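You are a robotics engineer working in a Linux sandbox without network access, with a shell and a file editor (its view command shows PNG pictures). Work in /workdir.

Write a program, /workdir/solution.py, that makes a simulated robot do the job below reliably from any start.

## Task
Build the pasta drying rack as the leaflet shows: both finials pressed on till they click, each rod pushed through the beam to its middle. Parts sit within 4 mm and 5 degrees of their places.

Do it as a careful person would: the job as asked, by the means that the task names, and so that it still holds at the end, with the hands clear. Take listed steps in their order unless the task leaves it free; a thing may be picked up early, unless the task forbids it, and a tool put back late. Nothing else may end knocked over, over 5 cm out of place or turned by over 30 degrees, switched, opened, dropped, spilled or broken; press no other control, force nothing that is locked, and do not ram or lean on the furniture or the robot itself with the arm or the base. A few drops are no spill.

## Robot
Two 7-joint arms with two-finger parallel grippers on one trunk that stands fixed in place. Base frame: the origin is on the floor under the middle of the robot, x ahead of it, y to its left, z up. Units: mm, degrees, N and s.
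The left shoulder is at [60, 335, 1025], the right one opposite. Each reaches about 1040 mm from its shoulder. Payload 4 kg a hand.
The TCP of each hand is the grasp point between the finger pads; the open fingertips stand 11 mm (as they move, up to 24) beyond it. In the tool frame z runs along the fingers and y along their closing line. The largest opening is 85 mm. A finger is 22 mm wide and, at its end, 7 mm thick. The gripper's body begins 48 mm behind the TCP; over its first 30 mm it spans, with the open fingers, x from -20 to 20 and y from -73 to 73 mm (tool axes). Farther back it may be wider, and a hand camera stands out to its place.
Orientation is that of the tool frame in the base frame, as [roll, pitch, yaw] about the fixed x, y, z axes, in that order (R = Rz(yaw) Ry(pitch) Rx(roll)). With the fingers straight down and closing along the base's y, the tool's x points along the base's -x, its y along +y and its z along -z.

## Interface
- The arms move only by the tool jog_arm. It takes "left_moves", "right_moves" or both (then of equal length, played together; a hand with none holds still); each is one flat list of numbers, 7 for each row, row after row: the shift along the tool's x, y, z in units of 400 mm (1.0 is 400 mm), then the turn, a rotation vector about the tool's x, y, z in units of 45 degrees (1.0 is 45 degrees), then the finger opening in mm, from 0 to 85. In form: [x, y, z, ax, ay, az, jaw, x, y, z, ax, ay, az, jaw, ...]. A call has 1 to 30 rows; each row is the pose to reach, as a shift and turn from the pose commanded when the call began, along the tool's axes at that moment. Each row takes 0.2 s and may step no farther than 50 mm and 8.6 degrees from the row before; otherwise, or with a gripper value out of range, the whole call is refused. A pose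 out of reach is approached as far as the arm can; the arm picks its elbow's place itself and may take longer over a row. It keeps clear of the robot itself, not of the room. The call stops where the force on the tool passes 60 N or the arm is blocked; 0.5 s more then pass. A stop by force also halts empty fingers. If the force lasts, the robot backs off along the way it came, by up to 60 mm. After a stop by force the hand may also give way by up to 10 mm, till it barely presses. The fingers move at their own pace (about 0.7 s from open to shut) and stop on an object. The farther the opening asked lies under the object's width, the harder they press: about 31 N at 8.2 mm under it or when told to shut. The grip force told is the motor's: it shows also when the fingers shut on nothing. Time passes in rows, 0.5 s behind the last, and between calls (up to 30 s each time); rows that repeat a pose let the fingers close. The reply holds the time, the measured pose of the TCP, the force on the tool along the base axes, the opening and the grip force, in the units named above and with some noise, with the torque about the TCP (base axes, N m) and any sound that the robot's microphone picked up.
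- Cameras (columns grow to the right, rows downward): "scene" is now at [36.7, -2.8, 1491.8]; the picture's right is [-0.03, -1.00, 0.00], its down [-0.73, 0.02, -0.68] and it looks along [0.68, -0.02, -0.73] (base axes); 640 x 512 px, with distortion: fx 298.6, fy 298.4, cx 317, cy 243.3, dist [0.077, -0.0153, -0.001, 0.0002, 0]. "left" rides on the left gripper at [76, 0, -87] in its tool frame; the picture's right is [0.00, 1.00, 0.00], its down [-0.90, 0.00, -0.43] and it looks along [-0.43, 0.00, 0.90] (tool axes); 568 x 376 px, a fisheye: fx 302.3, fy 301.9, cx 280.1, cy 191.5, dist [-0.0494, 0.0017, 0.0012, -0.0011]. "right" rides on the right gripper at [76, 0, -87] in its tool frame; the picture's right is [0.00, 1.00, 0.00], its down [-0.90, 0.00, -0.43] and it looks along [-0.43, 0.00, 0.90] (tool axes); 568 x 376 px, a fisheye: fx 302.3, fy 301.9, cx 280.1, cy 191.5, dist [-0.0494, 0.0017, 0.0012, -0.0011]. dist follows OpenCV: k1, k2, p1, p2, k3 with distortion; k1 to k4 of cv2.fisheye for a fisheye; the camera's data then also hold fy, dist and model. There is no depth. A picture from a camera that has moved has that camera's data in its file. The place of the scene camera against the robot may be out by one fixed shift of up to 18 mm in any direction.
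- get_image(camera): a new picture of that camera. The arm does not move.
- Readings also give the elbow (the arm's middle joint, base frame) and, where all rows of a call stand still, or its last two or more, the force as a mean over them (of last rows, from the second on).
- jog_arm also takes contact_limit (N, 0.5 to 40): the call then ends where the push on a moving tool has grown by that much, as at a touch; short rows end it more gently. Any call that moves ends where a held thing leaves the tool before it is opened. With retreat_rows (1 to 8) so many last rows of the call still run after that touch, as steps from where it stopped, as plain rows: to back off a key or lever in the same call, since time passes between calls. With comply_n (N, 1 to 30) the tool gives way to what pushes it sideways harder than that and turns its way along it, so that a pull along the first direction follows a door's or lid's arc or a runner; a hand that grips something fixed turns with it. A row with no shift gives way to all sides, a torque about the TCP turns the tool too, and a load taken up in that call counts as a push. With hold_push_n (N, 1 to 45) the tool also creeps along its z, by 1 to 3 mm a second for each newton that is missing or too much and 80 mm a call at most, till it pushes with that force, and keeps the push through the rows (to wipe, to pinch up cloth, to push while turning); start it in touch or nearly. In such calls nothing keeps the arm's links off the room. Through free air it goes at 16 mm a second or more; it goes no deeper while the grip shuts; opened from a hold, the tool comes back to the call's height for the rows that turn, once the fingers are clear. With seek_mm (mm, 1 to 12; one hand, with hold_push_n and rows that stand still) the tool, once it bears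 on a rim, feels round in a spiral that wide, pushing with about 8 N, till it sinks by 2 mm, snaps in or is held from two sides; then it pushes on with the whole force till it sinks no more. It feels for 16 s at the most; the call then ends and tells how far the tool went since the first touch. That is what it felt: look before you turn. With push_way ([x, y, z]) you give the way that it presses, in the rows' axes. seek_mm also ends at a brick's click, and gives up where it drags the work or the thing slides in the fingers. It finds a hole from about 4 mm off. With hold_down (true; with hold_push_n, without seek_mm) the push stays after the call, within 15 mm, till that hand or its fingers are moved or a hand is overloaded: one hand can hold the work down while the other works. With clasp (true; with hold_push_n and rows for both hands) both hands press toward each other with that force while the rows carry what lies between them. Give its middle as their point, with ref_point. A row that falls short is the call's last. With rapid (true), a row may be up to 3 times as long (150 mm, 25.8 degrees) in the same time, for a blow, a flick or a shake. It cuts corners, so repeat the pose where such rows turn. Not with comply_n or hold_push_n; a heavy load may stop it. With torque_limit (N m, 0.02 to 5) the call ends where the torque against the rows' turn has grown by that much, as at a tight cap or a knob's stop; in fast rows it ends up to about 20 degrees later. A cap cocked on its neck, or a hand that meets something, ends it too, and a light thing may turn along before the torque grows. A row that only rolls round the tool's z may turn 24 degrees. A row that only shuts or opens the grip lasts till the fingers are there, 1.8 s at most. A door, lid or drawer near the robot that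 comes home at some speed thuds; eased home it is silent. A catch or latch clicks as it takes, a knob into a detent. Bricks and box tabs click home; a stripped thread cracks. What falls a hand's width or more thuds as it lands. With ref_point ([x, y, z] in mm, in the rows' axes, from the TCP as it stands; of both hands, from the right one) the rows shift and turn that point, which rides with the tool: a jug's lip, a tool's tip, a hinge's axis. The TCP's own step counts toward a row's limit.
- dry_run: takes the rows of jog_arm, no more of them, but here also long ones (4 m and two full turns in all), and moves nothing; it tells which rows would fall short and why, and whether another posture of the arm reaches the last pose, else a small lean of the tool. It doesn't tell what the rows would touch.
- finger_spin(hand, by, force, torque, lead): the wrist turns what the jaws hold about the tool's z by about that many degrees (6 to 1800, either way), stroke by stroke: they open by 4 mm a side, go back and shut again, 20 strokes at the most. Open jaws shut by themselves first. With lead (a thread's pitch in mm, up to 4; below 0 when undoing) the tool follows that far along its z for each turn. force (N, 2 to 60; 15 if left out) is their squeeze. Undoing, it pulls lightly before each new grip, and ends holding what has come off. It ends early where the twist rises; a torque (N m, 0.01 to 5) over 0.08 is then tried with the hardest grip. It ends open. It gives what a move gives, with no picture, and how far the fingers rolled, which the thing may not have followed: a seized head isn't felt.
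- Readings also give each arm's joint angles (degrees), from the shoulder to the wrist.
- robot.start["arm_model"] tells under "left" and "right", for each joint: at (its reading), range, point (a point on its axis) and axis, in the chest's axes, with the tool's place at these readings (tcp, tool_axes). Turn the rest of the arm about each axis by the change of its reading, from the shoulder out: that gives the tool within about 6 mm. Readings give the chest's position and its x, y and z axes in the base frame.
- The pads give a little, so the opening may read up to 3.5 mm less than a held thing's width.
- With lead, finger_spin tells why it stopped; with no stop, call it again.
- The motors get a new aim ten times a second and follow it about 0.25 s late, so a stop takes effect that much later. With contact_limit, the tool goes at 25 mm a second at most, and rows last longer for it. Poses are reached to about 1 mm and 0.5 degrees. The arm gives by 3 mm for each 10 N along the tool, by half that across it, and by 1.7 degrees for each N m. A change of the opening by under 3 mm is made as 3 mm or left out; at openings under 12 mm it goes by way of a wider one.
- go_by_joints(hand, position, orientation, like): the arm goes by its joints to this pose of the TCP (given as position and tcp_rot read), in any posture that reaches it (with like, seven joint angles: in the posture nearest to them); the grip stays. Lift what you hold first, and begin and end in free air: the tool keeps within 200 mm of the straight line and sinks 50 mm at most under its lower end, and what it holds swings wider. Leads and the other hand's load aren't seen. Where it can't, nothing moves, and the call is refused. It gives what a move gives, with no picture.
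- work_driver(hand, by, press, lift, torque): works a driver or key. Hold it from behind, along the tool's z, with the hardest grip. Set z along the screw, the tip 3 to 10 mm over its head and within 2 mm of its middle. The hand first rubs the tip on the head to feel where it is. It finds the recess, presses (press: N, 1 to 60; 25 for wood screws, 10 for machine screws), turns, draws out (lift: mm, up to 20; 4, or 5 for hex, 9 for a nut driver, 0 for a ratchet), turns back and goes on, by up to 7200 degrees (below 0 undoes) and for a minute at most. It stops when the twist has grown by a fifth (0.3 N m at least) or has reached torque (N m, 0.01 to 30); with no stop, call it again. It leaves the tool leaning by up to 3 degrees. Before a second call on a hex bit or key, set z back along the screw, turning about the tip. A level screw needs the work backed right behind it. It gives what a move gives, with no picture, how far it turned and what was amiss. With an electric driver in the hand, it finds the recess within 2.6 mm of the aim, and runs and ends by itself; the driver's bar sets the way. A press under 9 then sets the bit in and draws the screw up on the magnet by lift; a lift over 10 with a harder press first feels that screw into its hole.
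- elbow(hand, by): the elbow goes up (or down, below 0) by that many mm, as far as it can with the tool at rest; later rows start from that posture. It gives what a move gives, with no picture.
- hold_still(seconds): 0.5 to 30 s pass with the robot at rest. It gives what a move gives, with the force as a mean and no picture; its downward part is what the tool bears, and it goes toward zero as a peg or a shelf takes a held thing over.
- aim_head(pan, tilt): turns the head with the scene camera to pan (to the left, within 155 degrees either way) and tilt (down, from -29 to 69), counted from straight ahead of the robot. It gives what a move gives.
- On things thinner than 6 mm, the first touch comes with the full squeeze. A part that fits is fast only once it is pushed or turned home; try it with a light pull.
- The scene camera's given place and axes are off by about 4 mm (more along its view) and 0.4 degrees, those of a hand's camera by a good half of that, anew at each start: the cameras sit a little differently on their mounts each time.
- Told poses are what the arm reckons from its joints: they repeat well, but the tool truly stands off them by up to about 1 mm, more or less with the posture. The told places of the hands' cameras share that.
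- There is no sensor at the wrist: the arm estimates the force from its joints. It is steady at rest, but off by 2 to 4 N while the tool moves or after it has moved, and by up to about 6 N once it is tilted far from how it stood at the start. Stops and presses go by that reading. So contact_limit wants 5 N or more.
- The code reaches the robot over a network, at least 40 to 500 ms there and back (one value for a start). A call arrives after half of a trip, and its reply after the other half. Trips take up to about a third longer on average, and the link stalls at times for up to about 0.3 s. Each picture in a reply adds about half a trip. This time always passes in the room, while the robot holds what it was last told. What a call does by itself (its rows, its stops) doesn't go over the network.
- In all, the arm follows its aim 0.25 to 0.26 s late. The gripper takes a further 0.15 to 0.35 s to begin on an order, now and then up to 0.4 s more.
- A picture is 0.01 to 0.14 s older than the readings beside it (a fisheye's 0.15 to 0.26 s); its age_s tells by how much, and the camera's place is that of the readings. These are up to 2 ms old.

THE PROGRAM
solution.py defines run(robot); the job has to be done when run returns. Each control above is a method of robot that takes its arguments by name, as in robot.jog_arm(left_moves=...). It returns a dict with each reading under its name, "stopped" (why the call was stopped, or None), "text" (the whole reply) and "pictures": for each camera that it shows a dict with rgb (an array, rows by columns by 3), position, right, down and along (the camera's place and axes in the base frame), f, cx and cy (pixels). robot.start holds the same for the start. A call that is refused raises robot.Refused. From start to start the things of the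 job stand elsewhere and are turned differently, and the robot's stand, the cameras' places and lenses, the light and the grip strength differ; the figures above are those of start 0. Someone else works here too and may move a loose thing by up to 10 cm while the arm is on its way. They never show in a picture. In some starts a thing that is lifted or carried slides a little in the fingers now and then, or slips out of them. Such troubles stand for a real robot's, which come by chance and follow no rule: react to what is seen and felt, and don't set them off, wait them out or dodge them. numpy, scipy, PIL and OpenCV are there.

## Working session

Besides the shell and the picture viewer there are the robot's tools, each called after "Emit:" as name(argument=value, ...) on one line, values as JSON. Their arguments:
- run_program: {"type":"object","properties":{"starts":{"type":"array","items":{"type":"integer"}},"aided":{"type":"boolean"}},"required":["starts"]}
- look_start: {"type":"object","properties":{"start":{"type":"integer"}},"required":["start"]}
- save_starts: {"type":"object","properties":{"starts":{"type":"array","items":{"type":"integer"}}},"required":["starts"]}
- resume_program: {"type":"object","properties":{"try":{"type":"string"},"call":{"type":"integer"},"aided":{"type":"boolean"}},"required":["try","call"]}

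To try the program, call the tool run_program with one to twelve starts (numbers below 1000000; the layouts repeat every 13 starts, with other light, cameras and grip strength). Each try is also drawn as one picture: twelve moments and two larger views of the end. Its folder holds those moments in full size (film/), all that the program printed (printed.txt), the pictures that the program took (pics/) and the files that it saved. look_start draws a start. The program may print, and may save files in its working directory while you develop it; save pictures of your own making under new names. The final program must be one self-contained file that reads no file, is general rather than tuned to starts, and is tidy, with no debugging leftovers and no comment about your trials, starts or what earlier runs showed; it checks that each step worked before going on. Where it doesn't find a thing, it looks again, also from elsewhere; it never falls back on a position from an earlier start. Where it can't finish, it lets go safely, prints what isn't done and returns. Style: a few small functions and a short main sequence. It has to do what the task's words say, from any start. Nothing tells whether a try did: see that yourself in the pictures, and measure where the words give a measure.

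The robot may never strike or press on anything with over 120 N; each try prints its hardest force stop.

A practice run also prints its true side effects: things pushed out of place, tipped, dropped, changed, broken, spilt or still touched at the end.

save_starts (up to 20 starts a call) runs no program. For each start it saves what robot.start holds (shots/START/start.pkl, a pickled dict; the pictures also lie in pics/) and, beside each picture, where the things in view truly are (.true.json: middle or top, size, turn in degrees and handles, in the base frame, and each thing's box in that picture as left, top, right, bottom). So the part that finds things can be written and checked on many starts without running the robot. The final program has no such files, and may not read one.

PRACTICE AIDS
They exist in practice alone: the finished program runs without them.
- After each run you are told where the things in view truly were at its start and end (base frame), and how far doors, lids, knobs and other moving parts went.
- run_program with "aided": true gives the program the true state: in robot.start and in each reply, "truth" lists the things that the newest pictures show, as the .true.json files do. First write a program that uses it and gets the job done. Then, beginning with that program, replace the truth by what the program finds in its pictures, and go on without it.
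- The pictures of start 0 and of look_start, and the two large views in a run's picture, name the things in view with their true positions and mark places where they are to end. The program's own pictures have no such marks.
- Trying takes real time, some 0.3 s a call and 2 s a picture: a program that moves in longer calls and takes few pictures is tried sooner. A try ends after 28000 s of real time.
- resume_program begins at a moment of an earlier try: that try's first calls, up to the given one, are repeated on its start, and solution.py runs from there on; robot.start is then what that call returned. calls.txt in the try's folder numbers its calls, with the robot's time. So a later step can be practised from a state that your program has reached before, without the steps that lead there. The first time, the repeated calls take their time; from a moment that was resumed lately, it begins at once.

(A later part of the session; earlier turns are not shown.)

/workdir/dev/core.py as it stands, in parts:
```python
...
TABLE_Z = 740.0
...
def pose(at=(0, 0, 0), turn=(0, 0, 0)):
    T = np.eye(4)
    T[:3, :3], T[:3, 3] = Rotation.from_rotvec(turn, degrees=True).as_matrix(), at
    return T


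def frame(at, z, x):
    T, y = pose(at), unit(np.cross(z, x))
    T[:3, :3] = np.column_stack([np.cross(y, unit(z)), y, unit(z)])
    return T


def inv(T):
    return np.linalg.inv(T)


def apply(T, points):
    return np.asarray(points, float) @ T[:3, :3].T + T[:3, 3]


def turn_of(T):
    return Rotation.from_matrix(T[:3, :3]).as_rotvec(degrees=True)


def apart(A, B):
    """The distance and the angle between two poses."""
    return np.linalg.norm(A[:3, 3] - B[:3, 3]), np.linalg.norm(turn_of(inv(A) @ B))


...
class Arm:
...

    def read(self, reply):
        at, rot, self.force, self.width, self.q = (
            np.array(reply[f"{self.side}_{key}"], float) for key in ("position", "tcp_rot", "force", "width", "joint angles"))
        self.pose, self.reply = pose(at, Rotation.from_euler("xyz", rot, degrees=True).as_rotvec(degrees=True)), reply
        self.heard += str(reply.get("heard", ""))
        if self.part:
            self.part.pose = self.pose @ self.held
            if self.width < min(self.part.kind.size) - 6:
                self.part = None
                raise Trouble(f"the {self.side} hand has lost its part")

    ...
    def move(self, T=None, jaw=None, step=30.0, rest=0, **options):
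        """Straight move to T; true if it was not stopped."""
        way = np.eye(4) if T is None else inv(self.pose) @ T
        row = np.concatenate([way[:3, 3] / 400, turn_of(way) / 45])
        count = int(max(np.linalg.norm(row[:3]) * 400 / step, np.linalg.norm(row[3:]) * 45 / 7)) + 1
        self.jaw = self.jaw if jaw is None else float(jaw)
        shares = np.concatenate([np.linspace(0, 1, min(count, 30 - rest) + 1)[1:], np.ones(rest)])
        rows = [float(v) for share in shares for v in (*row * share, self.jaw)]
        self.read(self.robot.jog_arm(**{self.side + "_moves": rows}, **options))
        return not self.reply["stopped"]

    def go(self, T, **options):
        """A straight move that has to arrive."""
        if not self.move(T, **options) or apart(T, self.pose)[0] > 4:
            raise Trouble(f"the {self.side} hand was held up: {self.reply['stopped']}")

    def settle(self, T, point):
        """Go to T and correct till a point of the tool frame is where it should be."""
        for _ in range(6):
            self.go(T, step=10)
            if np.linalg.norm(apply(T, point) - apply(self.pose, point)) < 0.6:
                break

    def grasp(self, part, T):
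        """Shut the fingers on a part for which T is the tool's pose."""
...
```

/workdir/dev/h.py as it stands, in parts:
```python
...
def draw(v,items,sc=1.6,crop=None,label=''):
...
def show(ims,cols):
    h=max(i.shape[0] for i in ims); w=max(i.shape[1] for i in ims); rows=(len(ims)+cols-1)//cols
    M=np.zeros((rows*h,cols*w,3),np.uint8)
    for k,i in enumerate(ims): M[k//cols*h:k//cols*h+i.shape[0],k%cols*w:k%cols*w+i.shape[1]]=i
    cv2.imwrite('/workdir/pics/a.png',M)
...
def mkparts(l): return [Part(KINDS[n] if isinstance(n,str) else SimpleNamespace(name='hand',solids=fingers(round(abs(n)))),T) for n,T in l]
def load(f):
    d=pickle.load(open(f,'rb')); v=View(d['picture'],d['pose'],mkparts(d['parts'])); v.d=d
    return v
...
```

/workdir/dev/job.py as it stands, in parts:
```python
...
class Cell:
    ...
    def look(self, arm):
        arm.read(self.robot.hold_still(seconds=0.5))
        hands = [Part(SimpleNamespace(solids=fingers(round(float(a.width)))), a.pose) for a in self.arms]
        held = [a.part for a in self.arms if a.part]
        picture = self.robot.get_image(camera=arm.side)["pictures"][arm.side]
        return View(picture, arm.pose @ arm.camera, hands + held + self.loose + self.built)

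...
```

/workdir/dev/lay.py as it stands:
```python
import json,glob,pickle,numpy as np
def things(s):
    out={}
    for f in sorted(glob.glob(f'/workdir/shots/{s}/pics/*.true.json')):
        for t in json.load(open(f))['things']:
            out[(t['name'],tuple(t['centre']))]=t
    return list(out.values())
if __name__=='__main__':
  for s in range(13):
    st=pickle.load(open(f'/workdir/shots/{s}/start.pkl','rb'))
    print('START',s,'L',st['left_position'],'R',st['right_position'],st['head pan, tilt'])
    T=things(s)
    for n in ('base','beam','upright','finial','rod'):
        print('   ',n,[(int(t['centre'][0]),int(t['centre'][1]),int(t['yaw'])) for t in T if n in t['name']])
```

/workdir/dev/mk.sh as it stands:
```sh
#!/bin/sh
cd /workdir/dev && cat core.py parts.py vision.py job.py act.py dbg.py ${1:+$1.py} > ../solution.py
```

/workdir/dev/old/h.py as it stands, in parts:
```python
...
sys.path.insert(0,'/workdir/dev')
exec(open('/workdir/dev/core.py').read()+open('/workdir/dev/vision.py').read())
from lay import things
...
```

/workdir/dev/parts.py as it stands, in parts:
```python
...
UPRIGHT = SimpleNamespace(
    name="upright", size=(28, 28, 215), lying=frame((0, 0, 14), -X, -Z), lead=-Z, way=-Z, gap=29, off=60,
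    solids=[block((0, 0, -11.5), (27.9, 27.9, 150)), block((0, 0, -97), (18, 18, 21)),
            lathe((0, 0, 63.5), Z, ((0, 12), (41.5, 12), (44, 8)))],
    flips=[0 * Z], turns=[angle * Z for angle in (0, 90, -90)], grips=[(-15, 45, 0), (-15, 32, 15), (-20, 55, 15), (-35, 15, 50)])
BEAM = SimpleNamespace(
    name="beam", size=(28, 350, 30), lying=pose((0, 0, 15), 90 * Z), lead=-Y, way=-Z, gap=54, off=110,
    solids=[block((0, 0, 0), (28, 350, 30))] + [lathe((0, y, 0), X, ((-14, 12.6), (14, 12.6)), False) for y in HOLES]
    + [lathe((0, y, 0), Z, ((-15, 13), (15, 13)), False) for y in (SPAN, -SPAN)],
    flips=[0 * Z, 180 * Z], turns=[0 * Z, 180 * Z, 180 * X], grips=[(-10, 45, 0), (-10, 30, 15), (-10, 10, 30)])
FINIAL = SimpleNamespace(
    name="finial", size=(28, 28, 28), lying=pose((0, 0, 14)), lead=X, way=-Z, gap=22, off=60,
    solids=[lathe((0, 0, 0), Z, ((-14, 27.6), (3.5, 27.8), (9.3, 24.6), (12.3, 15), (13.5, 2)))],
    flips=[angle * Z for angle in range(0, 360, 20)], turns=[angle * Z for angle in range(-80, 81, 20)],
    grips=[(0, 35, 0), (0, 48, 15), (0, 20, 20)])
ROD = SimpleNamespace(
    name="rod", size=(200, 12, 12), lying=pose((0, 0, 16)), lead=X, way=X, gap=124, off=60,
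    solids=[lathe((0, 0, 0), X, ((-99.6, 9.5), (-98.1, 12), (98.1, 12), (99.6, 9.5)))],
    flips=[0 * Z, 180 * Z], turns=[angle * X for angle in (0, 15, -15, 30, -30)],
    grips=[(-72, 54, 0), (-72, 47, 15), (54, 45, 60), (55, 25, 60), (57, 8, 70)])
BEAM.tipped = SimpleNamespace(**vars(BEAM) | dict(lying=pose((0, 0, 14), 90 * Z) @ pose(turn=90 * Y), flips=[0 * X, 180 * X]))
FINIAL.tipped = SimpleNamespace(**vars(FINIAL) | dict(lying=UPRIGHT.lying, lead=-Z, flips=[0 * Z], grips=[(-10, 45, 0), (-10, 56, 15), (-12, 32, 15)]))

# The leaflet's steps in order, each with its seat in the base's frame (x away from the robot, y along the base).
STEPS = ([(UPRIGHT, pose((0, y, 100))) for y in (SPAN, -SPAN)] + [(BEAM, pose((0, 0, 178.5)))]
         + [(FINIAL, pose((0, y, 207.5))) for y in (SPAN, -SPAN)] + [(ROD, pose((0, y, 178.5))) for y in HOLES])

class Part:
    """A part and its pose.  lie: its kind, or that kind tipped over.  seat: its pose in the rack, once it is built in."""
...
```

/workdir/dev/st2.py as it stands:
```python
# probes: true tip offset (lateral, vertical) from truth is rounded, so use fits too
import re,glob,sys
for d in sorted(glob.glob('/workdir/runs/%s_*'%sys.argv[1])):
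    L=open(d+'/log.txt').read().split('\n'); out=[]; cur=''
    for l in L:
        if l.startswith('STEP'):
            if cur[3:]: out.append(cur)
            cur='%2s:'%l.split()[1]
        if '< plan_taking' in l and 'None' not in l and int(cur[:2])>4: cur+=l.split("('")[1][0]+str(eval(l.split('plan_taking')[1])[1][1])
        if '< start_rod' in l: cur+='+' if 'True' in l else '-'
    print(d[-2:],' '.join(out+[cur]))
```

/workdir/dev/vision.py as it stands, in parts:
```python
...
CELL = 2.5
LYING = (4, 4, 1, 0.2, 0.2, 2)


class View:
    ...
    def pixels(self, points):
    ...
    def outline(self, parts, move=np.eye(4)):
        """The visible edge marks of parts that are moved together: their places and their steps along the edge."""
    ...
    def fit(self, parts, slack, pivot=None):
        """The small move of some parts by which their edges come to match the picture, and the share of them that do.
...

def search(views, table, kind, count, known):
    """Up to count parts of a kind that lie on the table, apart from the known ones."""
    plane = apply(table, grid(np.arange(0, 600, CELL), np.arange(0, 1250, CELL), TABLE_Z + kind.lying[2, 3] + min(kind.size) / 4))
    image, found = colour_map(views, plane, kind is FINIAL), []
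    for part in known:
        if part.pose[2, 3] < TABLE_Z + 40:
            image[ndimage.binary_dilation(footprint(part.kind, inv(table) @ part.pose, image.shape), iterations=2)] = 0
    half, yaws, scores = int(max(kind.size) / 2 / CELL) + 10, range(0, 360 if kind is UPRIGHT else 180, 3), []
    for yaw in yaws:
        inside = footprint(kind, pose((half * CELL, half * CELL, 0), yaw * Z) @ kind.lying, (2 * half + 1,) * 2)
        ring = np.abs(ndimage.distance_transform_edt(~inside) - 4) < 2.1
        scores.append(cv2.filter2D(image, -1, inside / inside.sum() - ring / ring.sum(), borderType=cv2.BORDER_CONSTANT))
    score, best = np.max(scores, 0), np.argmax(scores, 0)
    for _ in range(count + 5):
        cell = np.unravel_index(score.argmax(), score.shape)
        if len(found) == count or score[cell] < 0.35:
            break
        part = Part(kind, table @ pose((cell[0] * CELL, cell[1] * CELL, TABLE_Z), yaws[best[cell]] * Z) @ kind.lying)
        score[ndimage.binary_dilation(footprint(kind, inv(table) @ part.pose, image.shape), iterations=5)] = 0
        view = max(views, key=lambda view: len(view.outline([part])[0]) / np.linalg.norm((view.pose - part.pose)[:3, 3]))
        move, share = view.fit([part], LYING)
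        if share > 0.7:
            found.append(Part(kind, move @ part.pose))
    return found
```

```bash
cd /workdir; cat dev/st1.py; python dev/st1.py 025 | cut -c1-260; python dev/st2.py 025 | cut -c1-200 | tail -15
```

```text
import re,glob,sys
for d in sorted(glob.glob('/workdir/runs/%s_*'%sys.argv[1])):
    L=open(d+'/log.txt').read().split('\n'); xs={}; out=[]; last=''; seen=set()
    for l in L:
        if l.startswith('STEP'): last='O' if last=='TR' else ''
        if l.startswith('TROUBLE'): last='TR'
        if '> nudge_rod' in l: last='N'
        if '> slide_rod' in l: last='S'
        if l.startswith('      T ') : xs={int(a):float(b) for a,b in re.findall(r'(-?\d+):(-?[\d.]+)',l.split(' X ')[-1])}
        if '< sight_seated' in l and xs:
            v=eval(l.split('sight_seated')[1]); k=[y for y in xs if abs(y-v[1])<8]
            if k and abs(v[2]-178.5)<5:
                key=(round(v[1]/33+3.5),last)
                if key in seen: continue
                seen.add(key); out.append('%s%.1f(%+.1f)'%(last,xs[k[0]],v[0]-xs[k[0]]))
    print(d[-2:],' '.join(out))
14 S-1.0(-0.4) S-5.3(+0.6) N0.8(-10.0) O3.0(-14.3)
15 S0.8(-0.8) S-0.2(-0.4) S-1.4(-0.4) S-0.5(+0.2) S-1.6(-0.8) N1.4(-0.2) S-0.7(-0.5) S-5.8(+0.1) N2.2(-14.9) O3.2(-16.9)
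16 
17 S-7.2(+0.4) N1.0(-13.1) O2.3(-20.8)
18 S-3.0(+3.6) S-1.8(+1.0) S-1.4(+0.9) S-1.2(+0.1) S-0.9(+0.3) S0.4(-0.5) S-1.3(-3.3) N2.8(-15.5) O3.8(-21.0)
19 S0.2(+0.6) S-1.2(-2.1) N2.9(+0.0) O3.9(-15.0)
20 S-3.9(-1.8) N4.1(-13.9) O4.1(-23.4)
21 S-0.8(-0.1) S0.5(-0.8) S-1.6(+0.2) S-0.9(-0.3) S-0.1(-0.3) S-1.3(+0.4) S-2.7(+1.4) S-0.2(-0.5) -1.1(+9.0) N1.9(-0.4) N-3.0(+0.6) N-2.4(+5.8) N-2.6(-0.2) N-1.9(+5.1) N-2.5(+2.0) N-2.9(+1.1) N-1.1(-0.1) -2.4(+8.2) O1.9(-8.6)
22 S-4.6(+0.9) N0.8(-9.1) O1.8(-20.6)
23 S-6.1(+0.4) N3.1(-11.2) O3.1(-18.3)
24 S-1.0(+0.9) S-3.4(+0.6) N2.7(-11.5) O2.7(-14.9)
25 S-6.5(+1.0) N0.7(+0.8) S3.2(+1.1) N1.6(-0.3) S-12.4(+1.0) N1.2(+0.6) S-6.5(+0.1) N1.3(+0.1) S-3.5(-0.2) N2.3(-0.8) S-1.0(-0.3) S-4.4(-0.4) N1.4(-14.2) O4.2(-18.3)
14  5:r54-+  6:r54+  6:
15  5:r54+  6:r54+  7:r54+  8:r54+  9:r54+ 10:r54 10:r47+ 11:r54+ 11:
16  4:
17  5:l54-+  5:
18  5:r54+  6:l47  6:r54+  7:l47  7:l47+  8:l54+  9:r54+ 10:r54+ 11:r47+ 11:
19  5:l47+  6:l47+  6:
20  5:r54+  5:
21  5:l54+  6:l54+  7:l54+  8:l54+  9:l54+ 10:r25+ 11:r25--+ 12:r25------+  6:
22  5:r54+  5:
23  5:l47-+  5:
24  5:l54+  6:l54+  6:
25  5:l25-+  6:l25+  7:l25+  8:l25-+  9:l25--+ 10:l47-+ 11:l54+ 11:
```

```bash
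cd /workdir/dev; grep -h -o "heard': '[^']*'" ../runs/*/log.txt ../runs/*/printed.txt 2>/dev/null | sort | uniq -c; grep -h -o "HEARD.*" ../runs/*/log.txt | sort | uniq -c; grep -l "pop" ../runs/*/*.txt | head
python - <<'E'
import re
def sub(fn, old, new):
    s=open(fn).read(); assert s.count(old)==1,(fn,old[:50],s.count(old)); open(fn,'w').write(s.replace(old,new))
sub('core.py','''    def read(self, reply):
        at, rot''','''    def read(self, reply, aim=None):
        """Take in a reply.  The next rows count from self.aim: the pose aimed at, eased toward the one that came of it."""
        at, rot''')
sub('core.py','''        self.heard += str(reply.get("heard", ""))
''','''        self.aim = self.pose if aim is None or reply["stopped"] else aim
        miss = inv(self.aim) @ self.pose
        if np.linalg.norm(miss[:3, 3]) < 3:
            self.aim = self.aim @ pose(miss[:3, 3] / 4, turn_of(miss) / 4)
        self.heard += str(reply.get("heard", ""))
''')
sub('core.py','''        way = np.eye(4) if T is None else inv(self.pose) @ T
''','''        T = self.aim if T is None else T
        way = inv(self.aim) @ T
''')
sub('core.py','''rows}, **options))
''','''rows}, **options), T)
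''')
sub('core.py','''    def settle(self, T, point):
        """Go to T and correct till a point of the tool frame is where it should be."""
        for _ in range(6):
            self.go(T, step=10)
            if np.linalg.norm(apply(T, point) - apply(self.pose, point)) < 0.6:
                break

''','')
sub('job.py','arm.read(self.robot.hold_still(seconds=0.5))','arm.read(self.robot.hold_still(seconds=0.5), arm.aim)')
sub('parts.py','''FINIAL.tipped = SimpleNamespace(**vars(FINIAL) | dict(lying=UPRIGHT.lying, lead=-Z, flips=[0 * Z], grips=[(-10, 45, 0), (-10, 56, 15), (-12, 32, 15)]))
''','''FINIAL.tipped = SimpleNamespace(**vars(FINIAL) | dict(
    lying=UPRIGHT.lying, lead=-Z, flips=[0 * Z], grips=[(-10, 45, 0), (-10, 56, 15), (-12, 32, 15), (-6, 15, 40), (-3, 0, 60)]))
FALLEN = {"beam": [(BEAM.tipped, BEAM.tipped.lying)], "rod": [(ROD, pose(6 * Z))],
          "finial": [(FINIAL.tipped, pose(turn=yaw * Z) @ FINIAL.tipped.lying) for yaw in range(0, 360, 15)]}
''')
sub('vision.py','''LYING = (4, 4, 1, 0.2, 0.2, 2)
''','''LYING, ASKEW = (4, 4, 1, 0.2, 0.2, 2), (4, 4, 6, 5, 5, 3)
''')
sub('vision.py','''def search(views, table, kind, count, known):''','''def refine(view, part):
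    """Fit a loose part to a picture, also in the ways in which it may have fallen; gives the share of edges that match."""
    ground = frame((*part.pose[:2, 3], TABLE_Z), Z, part.pose[:3, :3] @ part.lie.lying[0, :3])
    guesses = [(0, part.lie, part.pose, LYING), (0, part.kind, ground @ part.kind.lying, LYING), (0.1, part.lie, part.pose, ASKEW)]
    guesses += [(0.05, lie, ground @ T, LYING) for lie, T in FALLEN.get(part.kind.name, [])]
    best = 0, part.lie, part.pose
    for doubt, lie, part.pose, slack in guesses:
        if best[0] < 0.98 - doubt:
            move, share = view.fit([part], slack)
            best = max(best, (share - doubt, lie, move @ part.pose), key=lambda fit: fit[0])
    share, part.lie, part.pose = best
    return share


def search(views, table, kind, count, known):''')
sub('vision.py','''        move, share = view.fit([part], LYING)
        if share > 0.7:
            found.append(Part(kind, move @ part.pose))
''','''        if refine(view, part) > 0.7:
            found.append(part)
''')
E
cat > t30.py <<'E'
# refine() on saved survey / hover views
from h import *
want=sys.argv[2].split(',')
for run in sorted(glob.glob('/workdir/runs/%s*'%sys.argv[1])):
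    out=[]
    for fn in sorted(glob.glob(run+'/v*.pkl')):
        v=load(fn)
        for f in v.d['fits']:
            if f['name'] not in want or tuple(f['slack'])!=LYING or f['share']>0.95: continue
            p=mkparts(f['parts'])[0]; v.parts=mkparts(f['others'])+[p]
            t=time.time(); sh=refine(v,p); t=time.time()-t
            d=np.linalg.norm(p.pose[:3,3]-v.pose[:3,3]); T0=f['move']@f['parts'][0][1]
            odd=p.lie is not p.kind or apart(T0,p.pose)[0]>2 or apart(T0,p.pose)[1]>2
            out.append('%s%s %.0f %.2f>%.2f%s'%(fn[-7:-4],f['name'][0],d,f['share'],sh,' *%s z%.0f %s'%('T' if p.lie is not p.kind else '',p.pose[2,3],np.round(apart(T0,p.pose))) if odd else ''))
    print(run[-2:],' | '.join(out))
E
python t30.py 025 finial,beam,upright,base,rod
```

```text
      5 heard': 'pop'
     33 heard': 'snap'
      4 HEARD snap
../runs/020_start0/log.txt
../runs/021_start0/log.txt
../runs/024_start4/log.txt
14 005b 420 0.90>0.90 | 005u 420 0.93>0.93 | 006r 452 0.91>0.94 | 006r 469 0.87>0.90 * z757 [2. 3.] | 007u 162 0.93>0.94 | 012u 164 0.91>0.90 | 017r 438 0.87>0.90 * z746 [10.  0.] | 018b 422 0.91>0.92 | 030f 167 0.92>0.87 | 059r 479 0.94>0.95 * z746 [11.  0.] | 059r 482 0.95>0.97 | 059r 463 0.93>0.95 * z746 [10.  0.] | 072r 435 0.91>0.91 | 074r 453 0.94>0.96 | 087r 435 0.89>0.97 | 087r 422 0.85>0.89 * z757 [2. 2.] | 089b 519 0.67>0.68 | 089r 469 0.87>0.90 * z757 [2. 3.] | 089r 483 0.94>0.94 | 102r 422 0.88>0.91 | 104r 481 0.87>0.89 | 117r 433 0.86>0.86 | 119r 451 0.88>0.90 | 119r 481 0.87>0.90 * z758 [2. 2.]
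15 005b 401 0.92>0.91 | 005u 393 0.93>0.93 | 006r 449 0.93>0.93 | 006r 451 0.95>0.94 | 007u 165 0.90>0.93 | 011u 162 0.93>0.90 | 058r 611 0.70>0.70 | 059r 460 0.93>0.93 | 059r 736 0.38>0.38 | 059r 460 0.93>0.93 | 059r 460 0.93>0.95 | 065r 460 0.93>0.93 | 087r 709 0.22>0.34 * z746 [10.  0.] | 088r 610 0.71>0.80 * z759 [3. 1.] | 089b 581 0.94>0.95 | 102r 709 0.10>0.39 * z746 [10.  0.] | 103r 611 0.59>0.63 * z746 [10.  0.] | 104b 581 0.92>0.92 | 104r 736 0.31>0.29 | 123r 711 0.19>0.48 * z746 [10.  1.] | 125r 738 0.28>0.28 | 125r 703 0.28>0.30 | 144r 709 0.25>0.47 * z746 [10.  1.] | 146r 697 0.31>0.41 * z760 [4. 3.] | 165r 710 0.14>0.49 * z746 [10.  0.] | 167r 694 0.14>0.37 * z761 [5. 3.] | 167r 733 0.43>0.44
16 004r 448 0.87>0.90 | 004r 467 0.88>0.95 * z746 [11.  0.] | 005b 414 0.89>0.89 | 006u 415 0.93>0.94 | 006r 438 0.85>0.89 * z759 [2. 1.] | 006r 444 0.85>0.90 * z759 [3. 2.] | 006r 439 0.87>0.92 | 007u 168 0.86>0.96 | 011u 162 0.92>0.92 | 021f 166 0.88>0.87 | 027r 445 0.86>0.90 | 027r 448 0.86>0.90 | 029b 541 0.94>0.94 | 029f 431 0.93>0.95 *T z754 [  3. 159.] | 029r 439 0.85>0.90 * z759 [3. 2.] | 029r 444 0.85>0.90 * z759 [3. 1.] | 029r 438 0.85>0.90 * z758 [2. 2.] | 030f 164 0.62>0.91 *T z754 [  0. 159.] | 031r 445 0.86>0.90 | 031r 448 0.86>0.90 | 031r 456 0.88>0.91 | 033f 431 0.90>0.80 *T z754 [  4. 180.] | 033r 442 0.93>0.92 | 033r 447 0.90>0.90 | 034f 165 0.55>0.73 *T z754 [  1. 169.] | 035r 448 0.86>0.90 | 037f 431 0.90>0.83 *T z754 [  4. 159.] | 037r 440 0.87>0.88 | 037r 443 0.85>0.90 * z759 [4. 2.] | 038f 165 0.63>0.65 *T z754 [  0. 170.] | 039r 448 0.86>0.90 | 041r 439 0.85>0.90 * z759 [3. 2.] | 041r 447 0.95>0.96 | 041r 438 0.85>0.90 * z758 [2. 1.] | 042f 165 0.58>0.94 *T z754 [  0. 180.] | 043r 444 0.90>0.91 | 043r 467 0.88>0.93 * z746 [11.  0.] | 045f 431 0.90>0.93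 *T z754 [  4. 180.] | 046f 165 0.50>0.92 *T z754 [  0. 180.]
17 004r 474 0.88>0.88 | 004r 479 0.86>0.90 | 004r 487 0.85>0.90 * z758 [3. 2.] | 004r 476 0.95>0.95 | 006r 450 0.93>0.93 | 007u 173 0.76>0.90 | 011u 172 0.77>0.98 | 016b 171 0.94>1.00 | 046r 460 0.87>0.90 | 061r 473 0.83>0.83 | 061r 480 0.89>0.89 | 061r 475 0.89>0.89 | 063r 471 0.83>0.84 | 063r 448 0.87>0.90 | 076r 473 0.86>0.90 | 076r 481 0.87>0.90 | 076r 476 0.93>0.93 | 091r 480 0.85>0.90 | 091r 474 0.89>0.90 | 091r 476 0.93>0.95 | 093r 471 0.94>0.94 | 093r 460 0.92>0.95 * z746 [10.  0.] | 106r 481 0.87>0.89 | 106r 473 0.85>0.90 * z758 [2. 1.] | 106r 476 0.88>0.90
18 004r 478 0.95>0.95 | 005u 394 0.85>0.86 | 005u 411 0.77>0.78 | 006r 458 0.92>0.95 * z746 [10.  0.] | 006r 476 0.94>0.95 | 007u 175 0.36>0.33 * z754 [4. 0.] | 008f 539 0.64>0.69 *T z754 [  2. 149.] | 008r 459 0.95>0.94 | 009b 418 0.95>0.95 | 009u 442 0.93>0.93 | 009u 394 0.86>0.86 | 010r 459 0.92>0.95 * z746 [10.  0.] | 010r 463 0.86>0.90 | 010r 460 0.93>0.95 * z746 [10.  0.] | 011u 175 0.69>0.92 | 012r 467 0.86>0.89 | 013u 394 0.87>0.86 | 013u 442 0.92>0.93 | 014b 556 0.94>0.94 | 014r 458 0.92>0.95 * z746 [10.  0.] | 014r 487 0.93>0.95 * z746 [11.  0.] | 014r 473 0.91>0.94 * z746 [10.  0.] | 015u 175 0.63>0.92 * z754 [4. 0.] | 016u 431 0.94>0.94 | 017b 418 0.93>0.93 | 017u 394 0.87>0.89 | 018r 474 0.93>0.94 * z746 [10.  0.] | 019u 175 0.70>0.92 | 020r 467 0.93>0.92 | 021b 418 0.92>0.92 | 021u 442 0.92>0.92 | 021u 393 0.92>0.92 | 022r 477 0.95>0.95 | 022r 464 0.95>0.95 | 022r 454 0.95>0.95 | 023u 174 0.71>0.94 | 027u 167 0.86>0.90 | 041f 166 0.88>0.87 | 052r 467 0.86>0.87 | 053r 462 0.86>0.87 | 053r 461 0.92>0.95 * z746 [10.  0.] | 060r 461 0.90>0.89 | 061r 466 0.78>0.79 | 062b 556 0.91>0.91 | 062r 474 0.91>0.95 * z746 [11.  0.] | 068r 197 0.85>0.98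 * z755 [11.  0.] | 069r 207 0.84>0.95 * z746 [9. 0.] | 103b 574 0.95>0.95 | 103r 485 0.85>0.90 * z758 [2. 2.] | 118r 475 0.93>0.95 * z746 [10.  0.] | 148r 488 0.92>0.95 * z746 [11.  0.]
19 004r 418 0.88>0.88 | 004r 430 0.88>0.89 | 005b 394 0.90>0.90 | 006u 410 0.93>0.93 | 006f 412 0.93>0.91 | 006r 489 0.89>0.88 | 007u 160 0.92>0.95 | 011u 167 0.91>0.92 | 023f 170 0.08>0.25 *T z754 [  1. 180.] | 024r 416 0.92>0.93 | 026r 448 0.85>0.85 | 026r 514 0.88>0.88 | 026r 490 0.86>0.86 | 027f 170 0.84>0.83 | 052r 418 0.94>0.94 | 054b 543 0.92>0.92 | 054r 514 0.92>0.93 | 054r 446 0.86>0.88 * z758 [3. 2.] | 054r 467 0.86>0.86 | 067r 419 0.91>0.91 | 069b 543 0.93>0.93 | 069r 449 0.93>0.96 | 069r 514 0.89>0.89 | 082r 423 0.89>0.91 | 084b 543 0.91>0.92 | 084r 448 0.86>0.86 | 084r 489 0.87>0.87 | 097r 423 0.93>0.94 | 099b 543 0.92>0.93 | 099r 446 0.86>0.90 * z759 [3. 2.] | 099r 514 0.87>0.87 | 099r 490 0.89>0.87 | 112r 405 0.94>0.93 | 114r 447 0.86>0.90 * z758 [3. 2.]
20 004f 466 0.93>0.92 * z754 [2. 0.] | 004r 428 0.87>0.87 | 004r 429 0.87>0.87 | 005b 413 0.93>0.94 | 006r 416 0.85>0.90 * z757 [2. 2.] | 007u 169 0.68>0.96 * z754 [3. 0.] | 008r 441 0.93>0.94 * z746 [10.  0.] | 008r 416 0.85>0.90 * z756 [2. 2.] | 008r 420 0.85>0.90 | 009b 413 0.93>0.93 | 009u 410 0.94>0.94 | 010r 416 0.85>0.89 * z758 [2. 2.] | 010r 418 0.93>0.93 | 011u 170 0.70>0.98 | 012r 442 0.93>0.93 * z746 [11.  0.] | 012r 417 0.93>0.93 | 013b 414 0.90>0.90 | 014r 418 0.95>0.95 | 014r 419 0.93>0.93 | 015u 170 0.70>0.92 | 016r 442 0.93>0.93 * z746 [10.  0.] | 016r 416 0.85>0.90 * z756 [2. 2.] | 016r 421 0.85>0.85 | 017b 413 0.93>0.93 | 017u 410 0.93>0.93 | 018r 416 0.85>0.90 * z758 [3. 2.] | 019u 169 0.70>0.94 | 023u 164 0.91>0.92 | 027b 157 0.94>0.97 | 037f 167 0.92>0.88 | 057r 431 0.93>0.93 | 057r 420 0.85>0.88 | 059r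 417 0.87>0.87 | 059r 417 0.85>0.89 | 072b 628 0.91>0.96 | 072r 420 0.85>0.90 * z758 [3. 2.] | 073r 705 0.41>0.41 | 074r 413 0.87>0.90 | 074r 412 0.85>0.88 | 087r 432 0.94>0.94 | 089r 416 0.85>0.90 * z757 [2. 2.] | 102r 414 0.85>0.90 * z757 [2. 2.] | 103r 704 0.42>0.90 * z762 [6. 4.] | 104r 425 0.93>0.95 * z746 [10.  0.] | 104r 417 0.85>0.90 * z757 [2. 2.] | 117r 420 0.85>0.90 * z757 [2. 2.] | 118r 704 0.40>0.81 * z761 [5. 3.] | 119r 417 0.85>0.90 * z757 [2. 2.]
21 004r 438 0.87>0.87 | 004r 435 0.86>0.90 | 005b 399 0.92>0.92 | 007u 171 0.30>0.25 | 008r 438 0.85>0.90 * z758 [2. 1.] | 008r 434 0.88>0.87 | 009b 399 0.94>0.94 | 009u 438 0.93>0.93 | 011u 171 0.84>0.90 | 015u 164 0.93>0.92 | 019b 164 0.86>0.86 | 121b 579 0.95>0.95 | 136b 578 0.94>0.94 | 181b 579 0.94>0.94
22 004f 565 0.42>0.53 *T z754 [  1. 169.] | 004f 555 0.35>0.61 * z761 [7. 0.] | 006f 527 0.84>0.86 *T z754 [  1. 112.] | 006r 474 0.86>0.92 | 006r 465 0.87>0.91 | 006r 459 0.92>0.91 | 007u 168 0.85>0.98 | 011u 166 0.91>0.92 | 019f 166 0.83>0.83 | 023f 165 0.83>0.92 | 044r 445 0.85>0.88 | 044r 425 0.85>0.85 | 044r 436 0.94>0.95 | 046r 474 0.88>0.88 | 046r 465 0.85>0.90 * z757 [2. 2.] | 046r 459 0.86>0.90 * z758 [3. 3.] | 059r 444 0.85>0.90 * z758 [2. 1.] | 061r 476 0.93>0.94 | 074r 445 0.85>0.90 * z758 [2. 1.] | 074r 438 0.93>0.93 | 076r 474 0.85>0.90 | 076r 461 0.90>0.92 | 089r 425 0.90>0.92 | 089r 445 0.87>0.90 * z758 [2. 1.] | 089r 436 0.90>0.90 | 091r 459 0.86>0.90 | 091r 466 0.93>0.93 | 091r 476 0.85>0.90 * z757 [1. 2.] | 104r 425 0.85>0.88 | 104r 445 0.85>0.88 | 104r 436 0.90>0.89 | 106r 476 0.87>0.88 | 106r 467 0.94>0.90 * z757 [1. 2.] | 106r 459 0.85>0.90 * z758 [3. 2.]
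23 005b 397 0.87>0.87 | 006u 418 0.94>0.94 | 006f 441 0.95>1.00 * z754 [2. 0.] | 006r 423 0.95>0.97 | 006r 411 0.86>0.90 | 007u 170 0.88>0.93 | 011u 165 0.92>0.90 | 045r 410 0.94>0.95 | 047r 436 0.86>0.89 | 077r 437 0.86>0.86 | 092r 437 0.86>0.86 | 105r 412 0.93>0.95
24 004r 445 0.95>0.95 | 005b 415 0.90>0.90 | 005u 406 0.79>0.79 | 007u 165 0.30>0.39 | 008r 470 0.81>0.85 * z746 [11.  0.] | 008r 435 0.90>0.92 | 009b 415 0.91>0.91 | 009u 406 0.83>0.83 | 011u 165 0.91>0.94 | 015u 169 0.91>0.90 | 029f 168 0.88>0.88 | 056b 543 0.92>0.93 | 056r 431 0.94>0.94 | 058r 727 0.29>0.93 * z746 [10.  0.] | 075r 434 0.87>0.87 | 077r 438 0.95>0.95 | 077r 438 0.94>0.94 | 094b 555 0.93>0.94 | 094r 437 0.91>0.95 * z746 [10.  0.] | 094r 430 0.93>0.93 | 096r 430 0.93>0.94 | 096r 730 0.33>0.80 * z746 [10.  0.] | 109r 444 0.87>0.88 * z746 [10.  0.] | 109r 432 0.92>0.93 | 124r 443 0.87>0.87 * z746 [10.  0.] | 124r 431 0.93>0.93
25 004f 522 0.37>0.59 * z760 [7. 0.] | 004r 424 0.93>0.93 | 005b 423 0.76>0.83 * z754 [2. 6.] | 006r 459 0.94>0.96 | 007u 169 0.90>0.93 | 011u 166 0.93>0.92 | 019f 167 0.87>0.92 | 122r 497 0.90>0.90 | 137r 498 0.93>0.94 | 167r 497 0.87>0.87
```

```bash
cd /workdir/dev; cat > t31.py <<'E'
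from h import *
ims=[]
for run,n,name in [('16',30,'finial'),('16',34,'finial'),('16',38,'finial'),('16',42,'finial'),('24',58,'rod'),('20',103,'rod')]:
    v=load('/workdir/runs/025_start%s/v%03d.pkl'%(run,n))
    f=min([f for f in v.d['fits'] if f['name']==name],key=lambda f:f['share'])
    p=mkparts(f['parts'])[0]; v.parts=mkparts(f['others'])+[p]
    for k in range(3):
        p.pose=f['parts'][0][1]; p.lie=p.kind
        sh=refine(v,p); print(run,n,round(sh,2),p.pose[:3,3],p.pose[:3,2],p.lie is p.kind)
    c=v.pixels(p.pose[:3,3]); 
    if name=='finial': ims.append(draw(v,[([p],np.eye(4),(0,255,255))],3.0,(max(c[0]-70,0),max(c[1]-60,0),c[0]+70,c[1]+60),'%s %d'%(run,n)))
    else: ims.append(draw(v,[([p],np.eye(4),(0,255,255))],0.95,None,'%s %d'%(run,n)))
show(ims,3)
E
python t31.py
```

```text
16 30 0.91 [ 689.3  -250.17  754.19] [-0.88 -0.48  0.  ] False
16 30 0.91 [ 689.32 -250.16  754.17] [-0.88 -0.48  0.  ] False
16 30 0.91 [ 689.31 -250.17  754.19] [-0.88 -0.48  0.  ] False
16 34 0.69 [ 689.09 -250.8   754.02] [-0.83 -0.56  0.  ] False
16 34 0.69 [ 689.01 -250.8   753.99] [-0.83 -0.56  0.  ] False
16 34 0.72 [ 689.08 -250.77  754.01] [-0.83 -0.56  0.  ] False
16 38 0.65 [ 689.15 -250.51  754.08] [-0.83 -0.56  0.  ] False
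16 38 0.62 [ 689.36 -250.57  754.11] [0. 0. 1.] True
16 38 0.68 [ 689.17 -250.53  754.09] [-0.83 -0.55  0.  ] False
16 42 0.94 [ 689.16 -250.33  754.19] [-0.87 -0.48  0.  ] False
16 42 0.94 [ 689.17 -250.32  754.19] [-0.88 -0.48  0.  ] False
16 42 0.94 [ 689.17 -250.33  754.19] [-0.87 -0.48  0.  ] False
24 58 0.93 [1067.01  -14.62  746.06] [-0.  0.  1.] True
24 58 0.93 [1067.01  -14.63  746.06] [-0.  0.  1.] True
24 58 0.93 [1067.01  -14.62  746.06] [-0.  0.  1.] True
20 103 0.9 [1084.09 -144.74  761.88] [0.   0.06 1.  ] True
20 103 0.9 [1084.06 -144.75  761.79] [0.   0.06 1.  ] True
20 103 0.9 [1084.07 -144.75  761.85] [0.   0.06 1.  ] True
```

View /workdir/pics/a.png

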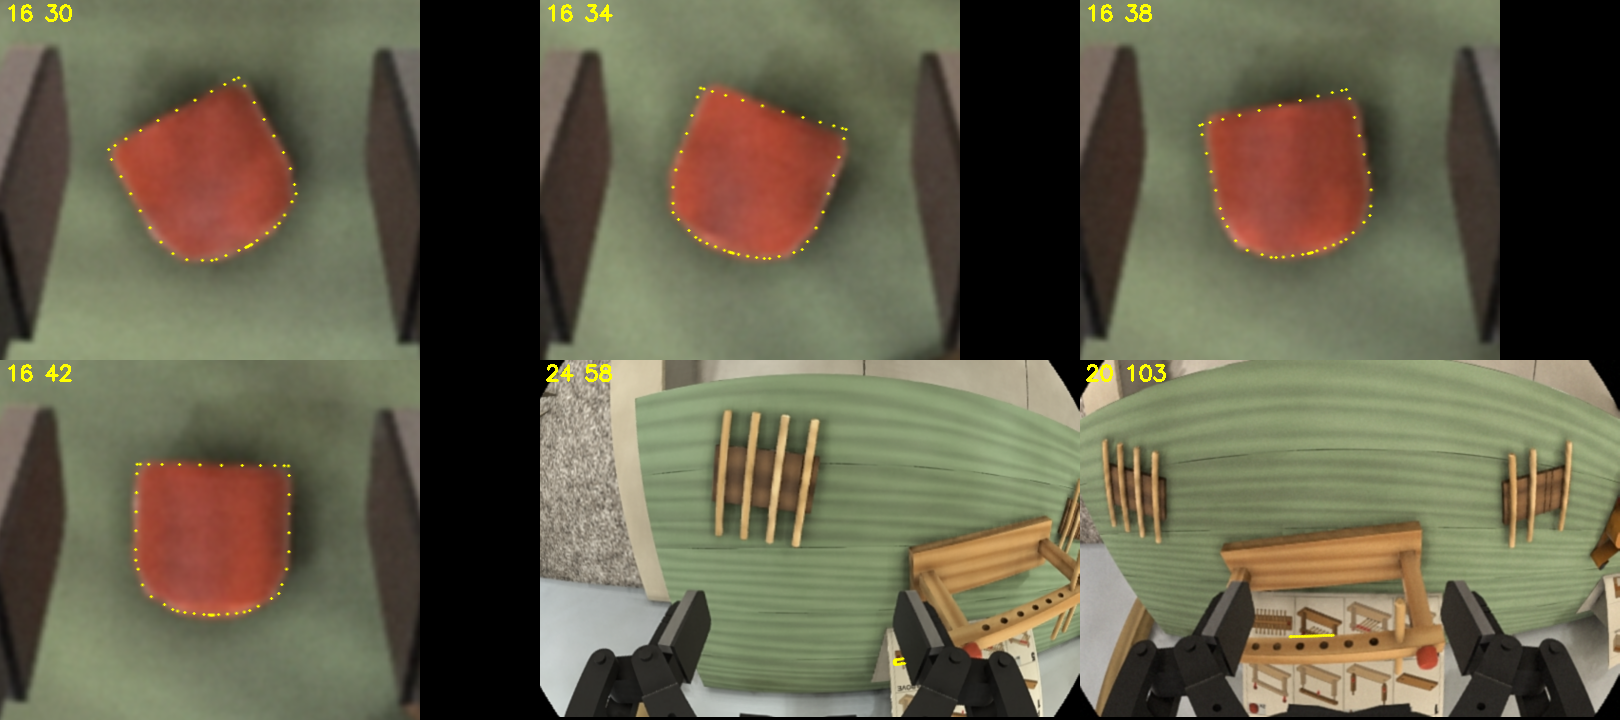

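```bash
cd /workdir/dev; python - <<'E'
def sub(fn, old, new):
    s=open(fn).read(); assert s.count(old)==1,(fn,old[:50],s.count(old)); open(fn,'w').write(s.replace(old,new))
sub('vision.py','''LYING, ASKEW = (4, 4, 1, 0.2, 0.2, 2), (4, 4, 6, 5, 5, 3)
''','''LYING, TURNED, ASKEW = (4, 4, 1, 0.2, 0.2, 2), (4, 4, 1, 0.2, 0.2, 6), (4, 4, 6, 5, 5, 3)
''')
sub('vision.py','''def refine(view, part):
    """Fit a loose part to a picture, also in the ways in which it may have fallen; gives the share of edges that match."""''','''def refine(view, part, enough):
    """Fit a loose part to a picture, and unless enough of its edges match, also as it may have fallen; gives their share."""''')
sub('vision.py','ground @ T, LYING) for lie','ground @ T, TURNED) for lie')
sub('vision.py','if best[0] < 0.98 - doubt:','if best[0] < enough - doubt:')
sub('vision.py','''        if refine(view, part) > 0.7:
''','''        if refine(view, part, 0.8) > 0.7 and len(view.outline([part])[0]) > max(kind.size) / 4:
''')
E
cat > t31.py <<'E'
from h import *
for run in sorted(glob.glob('/workdir/runs/025*')):
    out=[]
    for fn in sorted(glob.glob(run+'/v*.pkl')):
        v=load(fn)
        for f in v.d['fits']:
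            if f['name'] not in ('finial','beam') or tuple(f['slack'])!=LYING: continue
            p=mkparts(f['parts'])[0]; v.parts=mkparts(f['others'])+[p]
            if np.linalg.norm(p.pose[:3,3]-v.pose[:3,3])>250: continue
            p.pose=T0=f['move']@p.pose; a=v.fit([p],LYING)[1]; g=frame((*T0[:2,3],TABLE_Z),Z,T0[:3,:3]@p.kind.lying[0,:3]); b=[]
            for lie,T in FALLEN[f['name']]:
                p.pose=g@T; b.append(v.fit([p],TURNED)[1])
            out.append('%s%s %.2f/%.2f'%(fn[-7:-4],f['name'][0],a,max(b)))
    print(run[-2:],' | '.join(out))
E
python t31.py
```

```text
14 016b 1.00/0.42 | 020b 1.00/0.34 | 026f 1.00/0.47 | 030f 0.96/0.53
15 015b 0.98/0.25 | 021f 0.88/0.52 | 025f 0.96/0.48
16 015b 0.96/0.26 | 021f 0.87/0.42 | 026f 0.88/0.43 | 030f 0.67/0.98 | 034f 0.58/1.00 | 038f 0.58/0.99 | 042f 0.67/1.00 | 046f 0.58/0.99
17 016b 1.00/0.36 | 020f 1.00/0.57 | 024f 1.00/0.49
18 031b 1.00/0.25 | 037f 1.00/0.48 | 041f 0.92/0.47
19 015b 1.00/0.51 | 019f 1.00/0.67 | 023f 0.13/0.45 | 027f 0.79/0.49
20 027b 0.97/0.25 | 033f 1.00/0.47 | 037f 0.88/0.46
21 019b 0.87/0.35 | 025f 0.96/0.54 | 031f 0.96/0.51
22 015b 1.00/0.34 | 019f 0.83/0.53 | 023f 0.92/0.54 | 024f 0.92/0.55
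23 015b 1.00/0.34 | 019f 1.00/0.53 | 023f 1.00/0.54
24 019b 1.00/0.41 | 023f 1.00/0.44 | 029f 0.88/0.45
25 015b 0.98/0.25 | 019f 0.92/0.50 | 023f 1.00/0.54
```

```bash
cd /workdir; for r in 020_start0 021_start0 024_start4; do grep -B5 -A2 "pop" runs/$r/log.txt | grep -v 'fit \| T \|look' | sed 's/ q\[[^]]*\]//; s/, /,/g; s/  */ /g' | cut -c1-150 | head -24; echo; done
```

```text
 759.9 r move [631.7,-168.6,976.8] F[1.7,0.6,0.7] w24.4/0.1 e[0.1,0.2,0.6,0.1,0.4,-0.5] 
 761.8 r move [631.1,-168.3,941.9] F[2.1,-0.9,1.1] w24.4/0.1 e[-0.3,-0.2,0.1,0.2,0.1,0.2] cl 
 763.0 r move [631.1,-168.1,942.8] F[2.0,-0.5,0.8] w11.7/30.6 
 763.7 r move [631.1,-171.1,946.9] F[1.5,-0.1,-1.4] w11.7/30.3 e[-0.4,0.5,-0.2,-0.1,-0.3,0.2] 
 766.0 r move [662.8,-169.0,948.7] F[0.4,-1.8,2.2] w11.7/30.5 e[-17.3,0.0,-16.2,-0.3,0.0,0.2] cl stopped in row 5 (right hand): the force on the tool 

 554.1 l move [619.9,-9.5,946.5] F[-2.5,-0.5,-0.5] w11.7/30.5 e[-0.5,0.1,0.4,0.2,-0.3,-0.4] 
 557.1 l move [675.0,-6.2,947.3] F[-1.8,-0.8,1.1] w11.7/30.6 e[0.1,-0.5,-0.1,0.1,0.3,0.1] cl 
 559.9 l move [688.2,-7.1,952.5] F[-2.0,-1.0,1.0] w11.7/30.6 e[-17.5,1.0,-21.1,0.2,0.5,0.1] cl stopped in row 3 (left hand): the force on the tool cha
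 HEARD snap
--
 572.6 l move [685.6,-7.8,984.8] F[-2.1,-0.1,2.7] w24.7/0.0 e[-0.5,-0.0,-0.1,0.0,0.0,-0.2] 
 574.5 l move [686.8,-7.8,949.6] F[-0.8,-0.1,2.8] w24.7/0.0 e[0.3,0.1,0.8,0.1,0.2,0.3] cl 
 575.7 l move [686.8,-7.8,949.5] F[-0.7,0.0,2.8] w11.7/30.5 
 576.4 l move [686.4,-6.4,949.9] F[-2.9,0.9,3.1] w11.7/30.7 e[0.9,0.1,-1.4,-0.3,0.0,-0.2] 
 577.9 l move [695.3,-6.5,952.8] F[-1.8,0.6,1.0] w11.7/30.6 e[-12.9,0.7,-15.9,0.1,0.1,0.1] cl stopped in row 2 (left hand): the force on the tool chan
 HEARD snap
--
 590.1 l move [693.6,-8.4,985.3] F[-2.2,-1.3,2.3] w24.7/0.1 e[0.6,0.0,-0.5,0.1,-0.4,-0.3] 
 592.1 l move [693.0,-7.6,948.8] F[-1.5,-0.9,2.4] w24.7/0.0 e[-0.8,-0.8,0.3,0.1,0.3,0.2] cl 
 593.3 l move [693.0,-7.6,948.9] F[-1.7,-0.8,2.4] w11.7/30.9 
 594.0 l move [693.3,-6.5,948.9] F[-2.5,0.3,4.1] w11.7/30.3 e[0.8,0.3,-1.5,-0.3,0.2,-0.3] 
 595.4 l move [701.3,-7.0,951.7] F[-0.7,0.0,0.8] w11.7/30.3 e[-8.0,1.2,-12.1,-0.0,-0.3,-0.2] cl stopped in row 3 (left hand): the force on the tool ch
 HEARD snap

 1170.1 r move [695.6,-121.2,949.7] F[-5.3,-8.2,-0.9] w11.5/43.2 e[-0.2,1.2,0.8,-0.1,0.0,0.1] 
 1171.0 r move [697.6,-121.1,949.7] F[-5.8,-8.3,1.7] w11.5/42.6 e[-0.5,0.6,0.4,-0.2,-0.1,0.1] cl 
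 1171.9 r move [697.0,-118.9,947.8] F[-4.2,-6.2,1.6] w11.5/42.8 e[-0.1,-1.4,-0.9,0.4,0.0,-0.2] {'heard': 'pop'}
 HEARD snap
```

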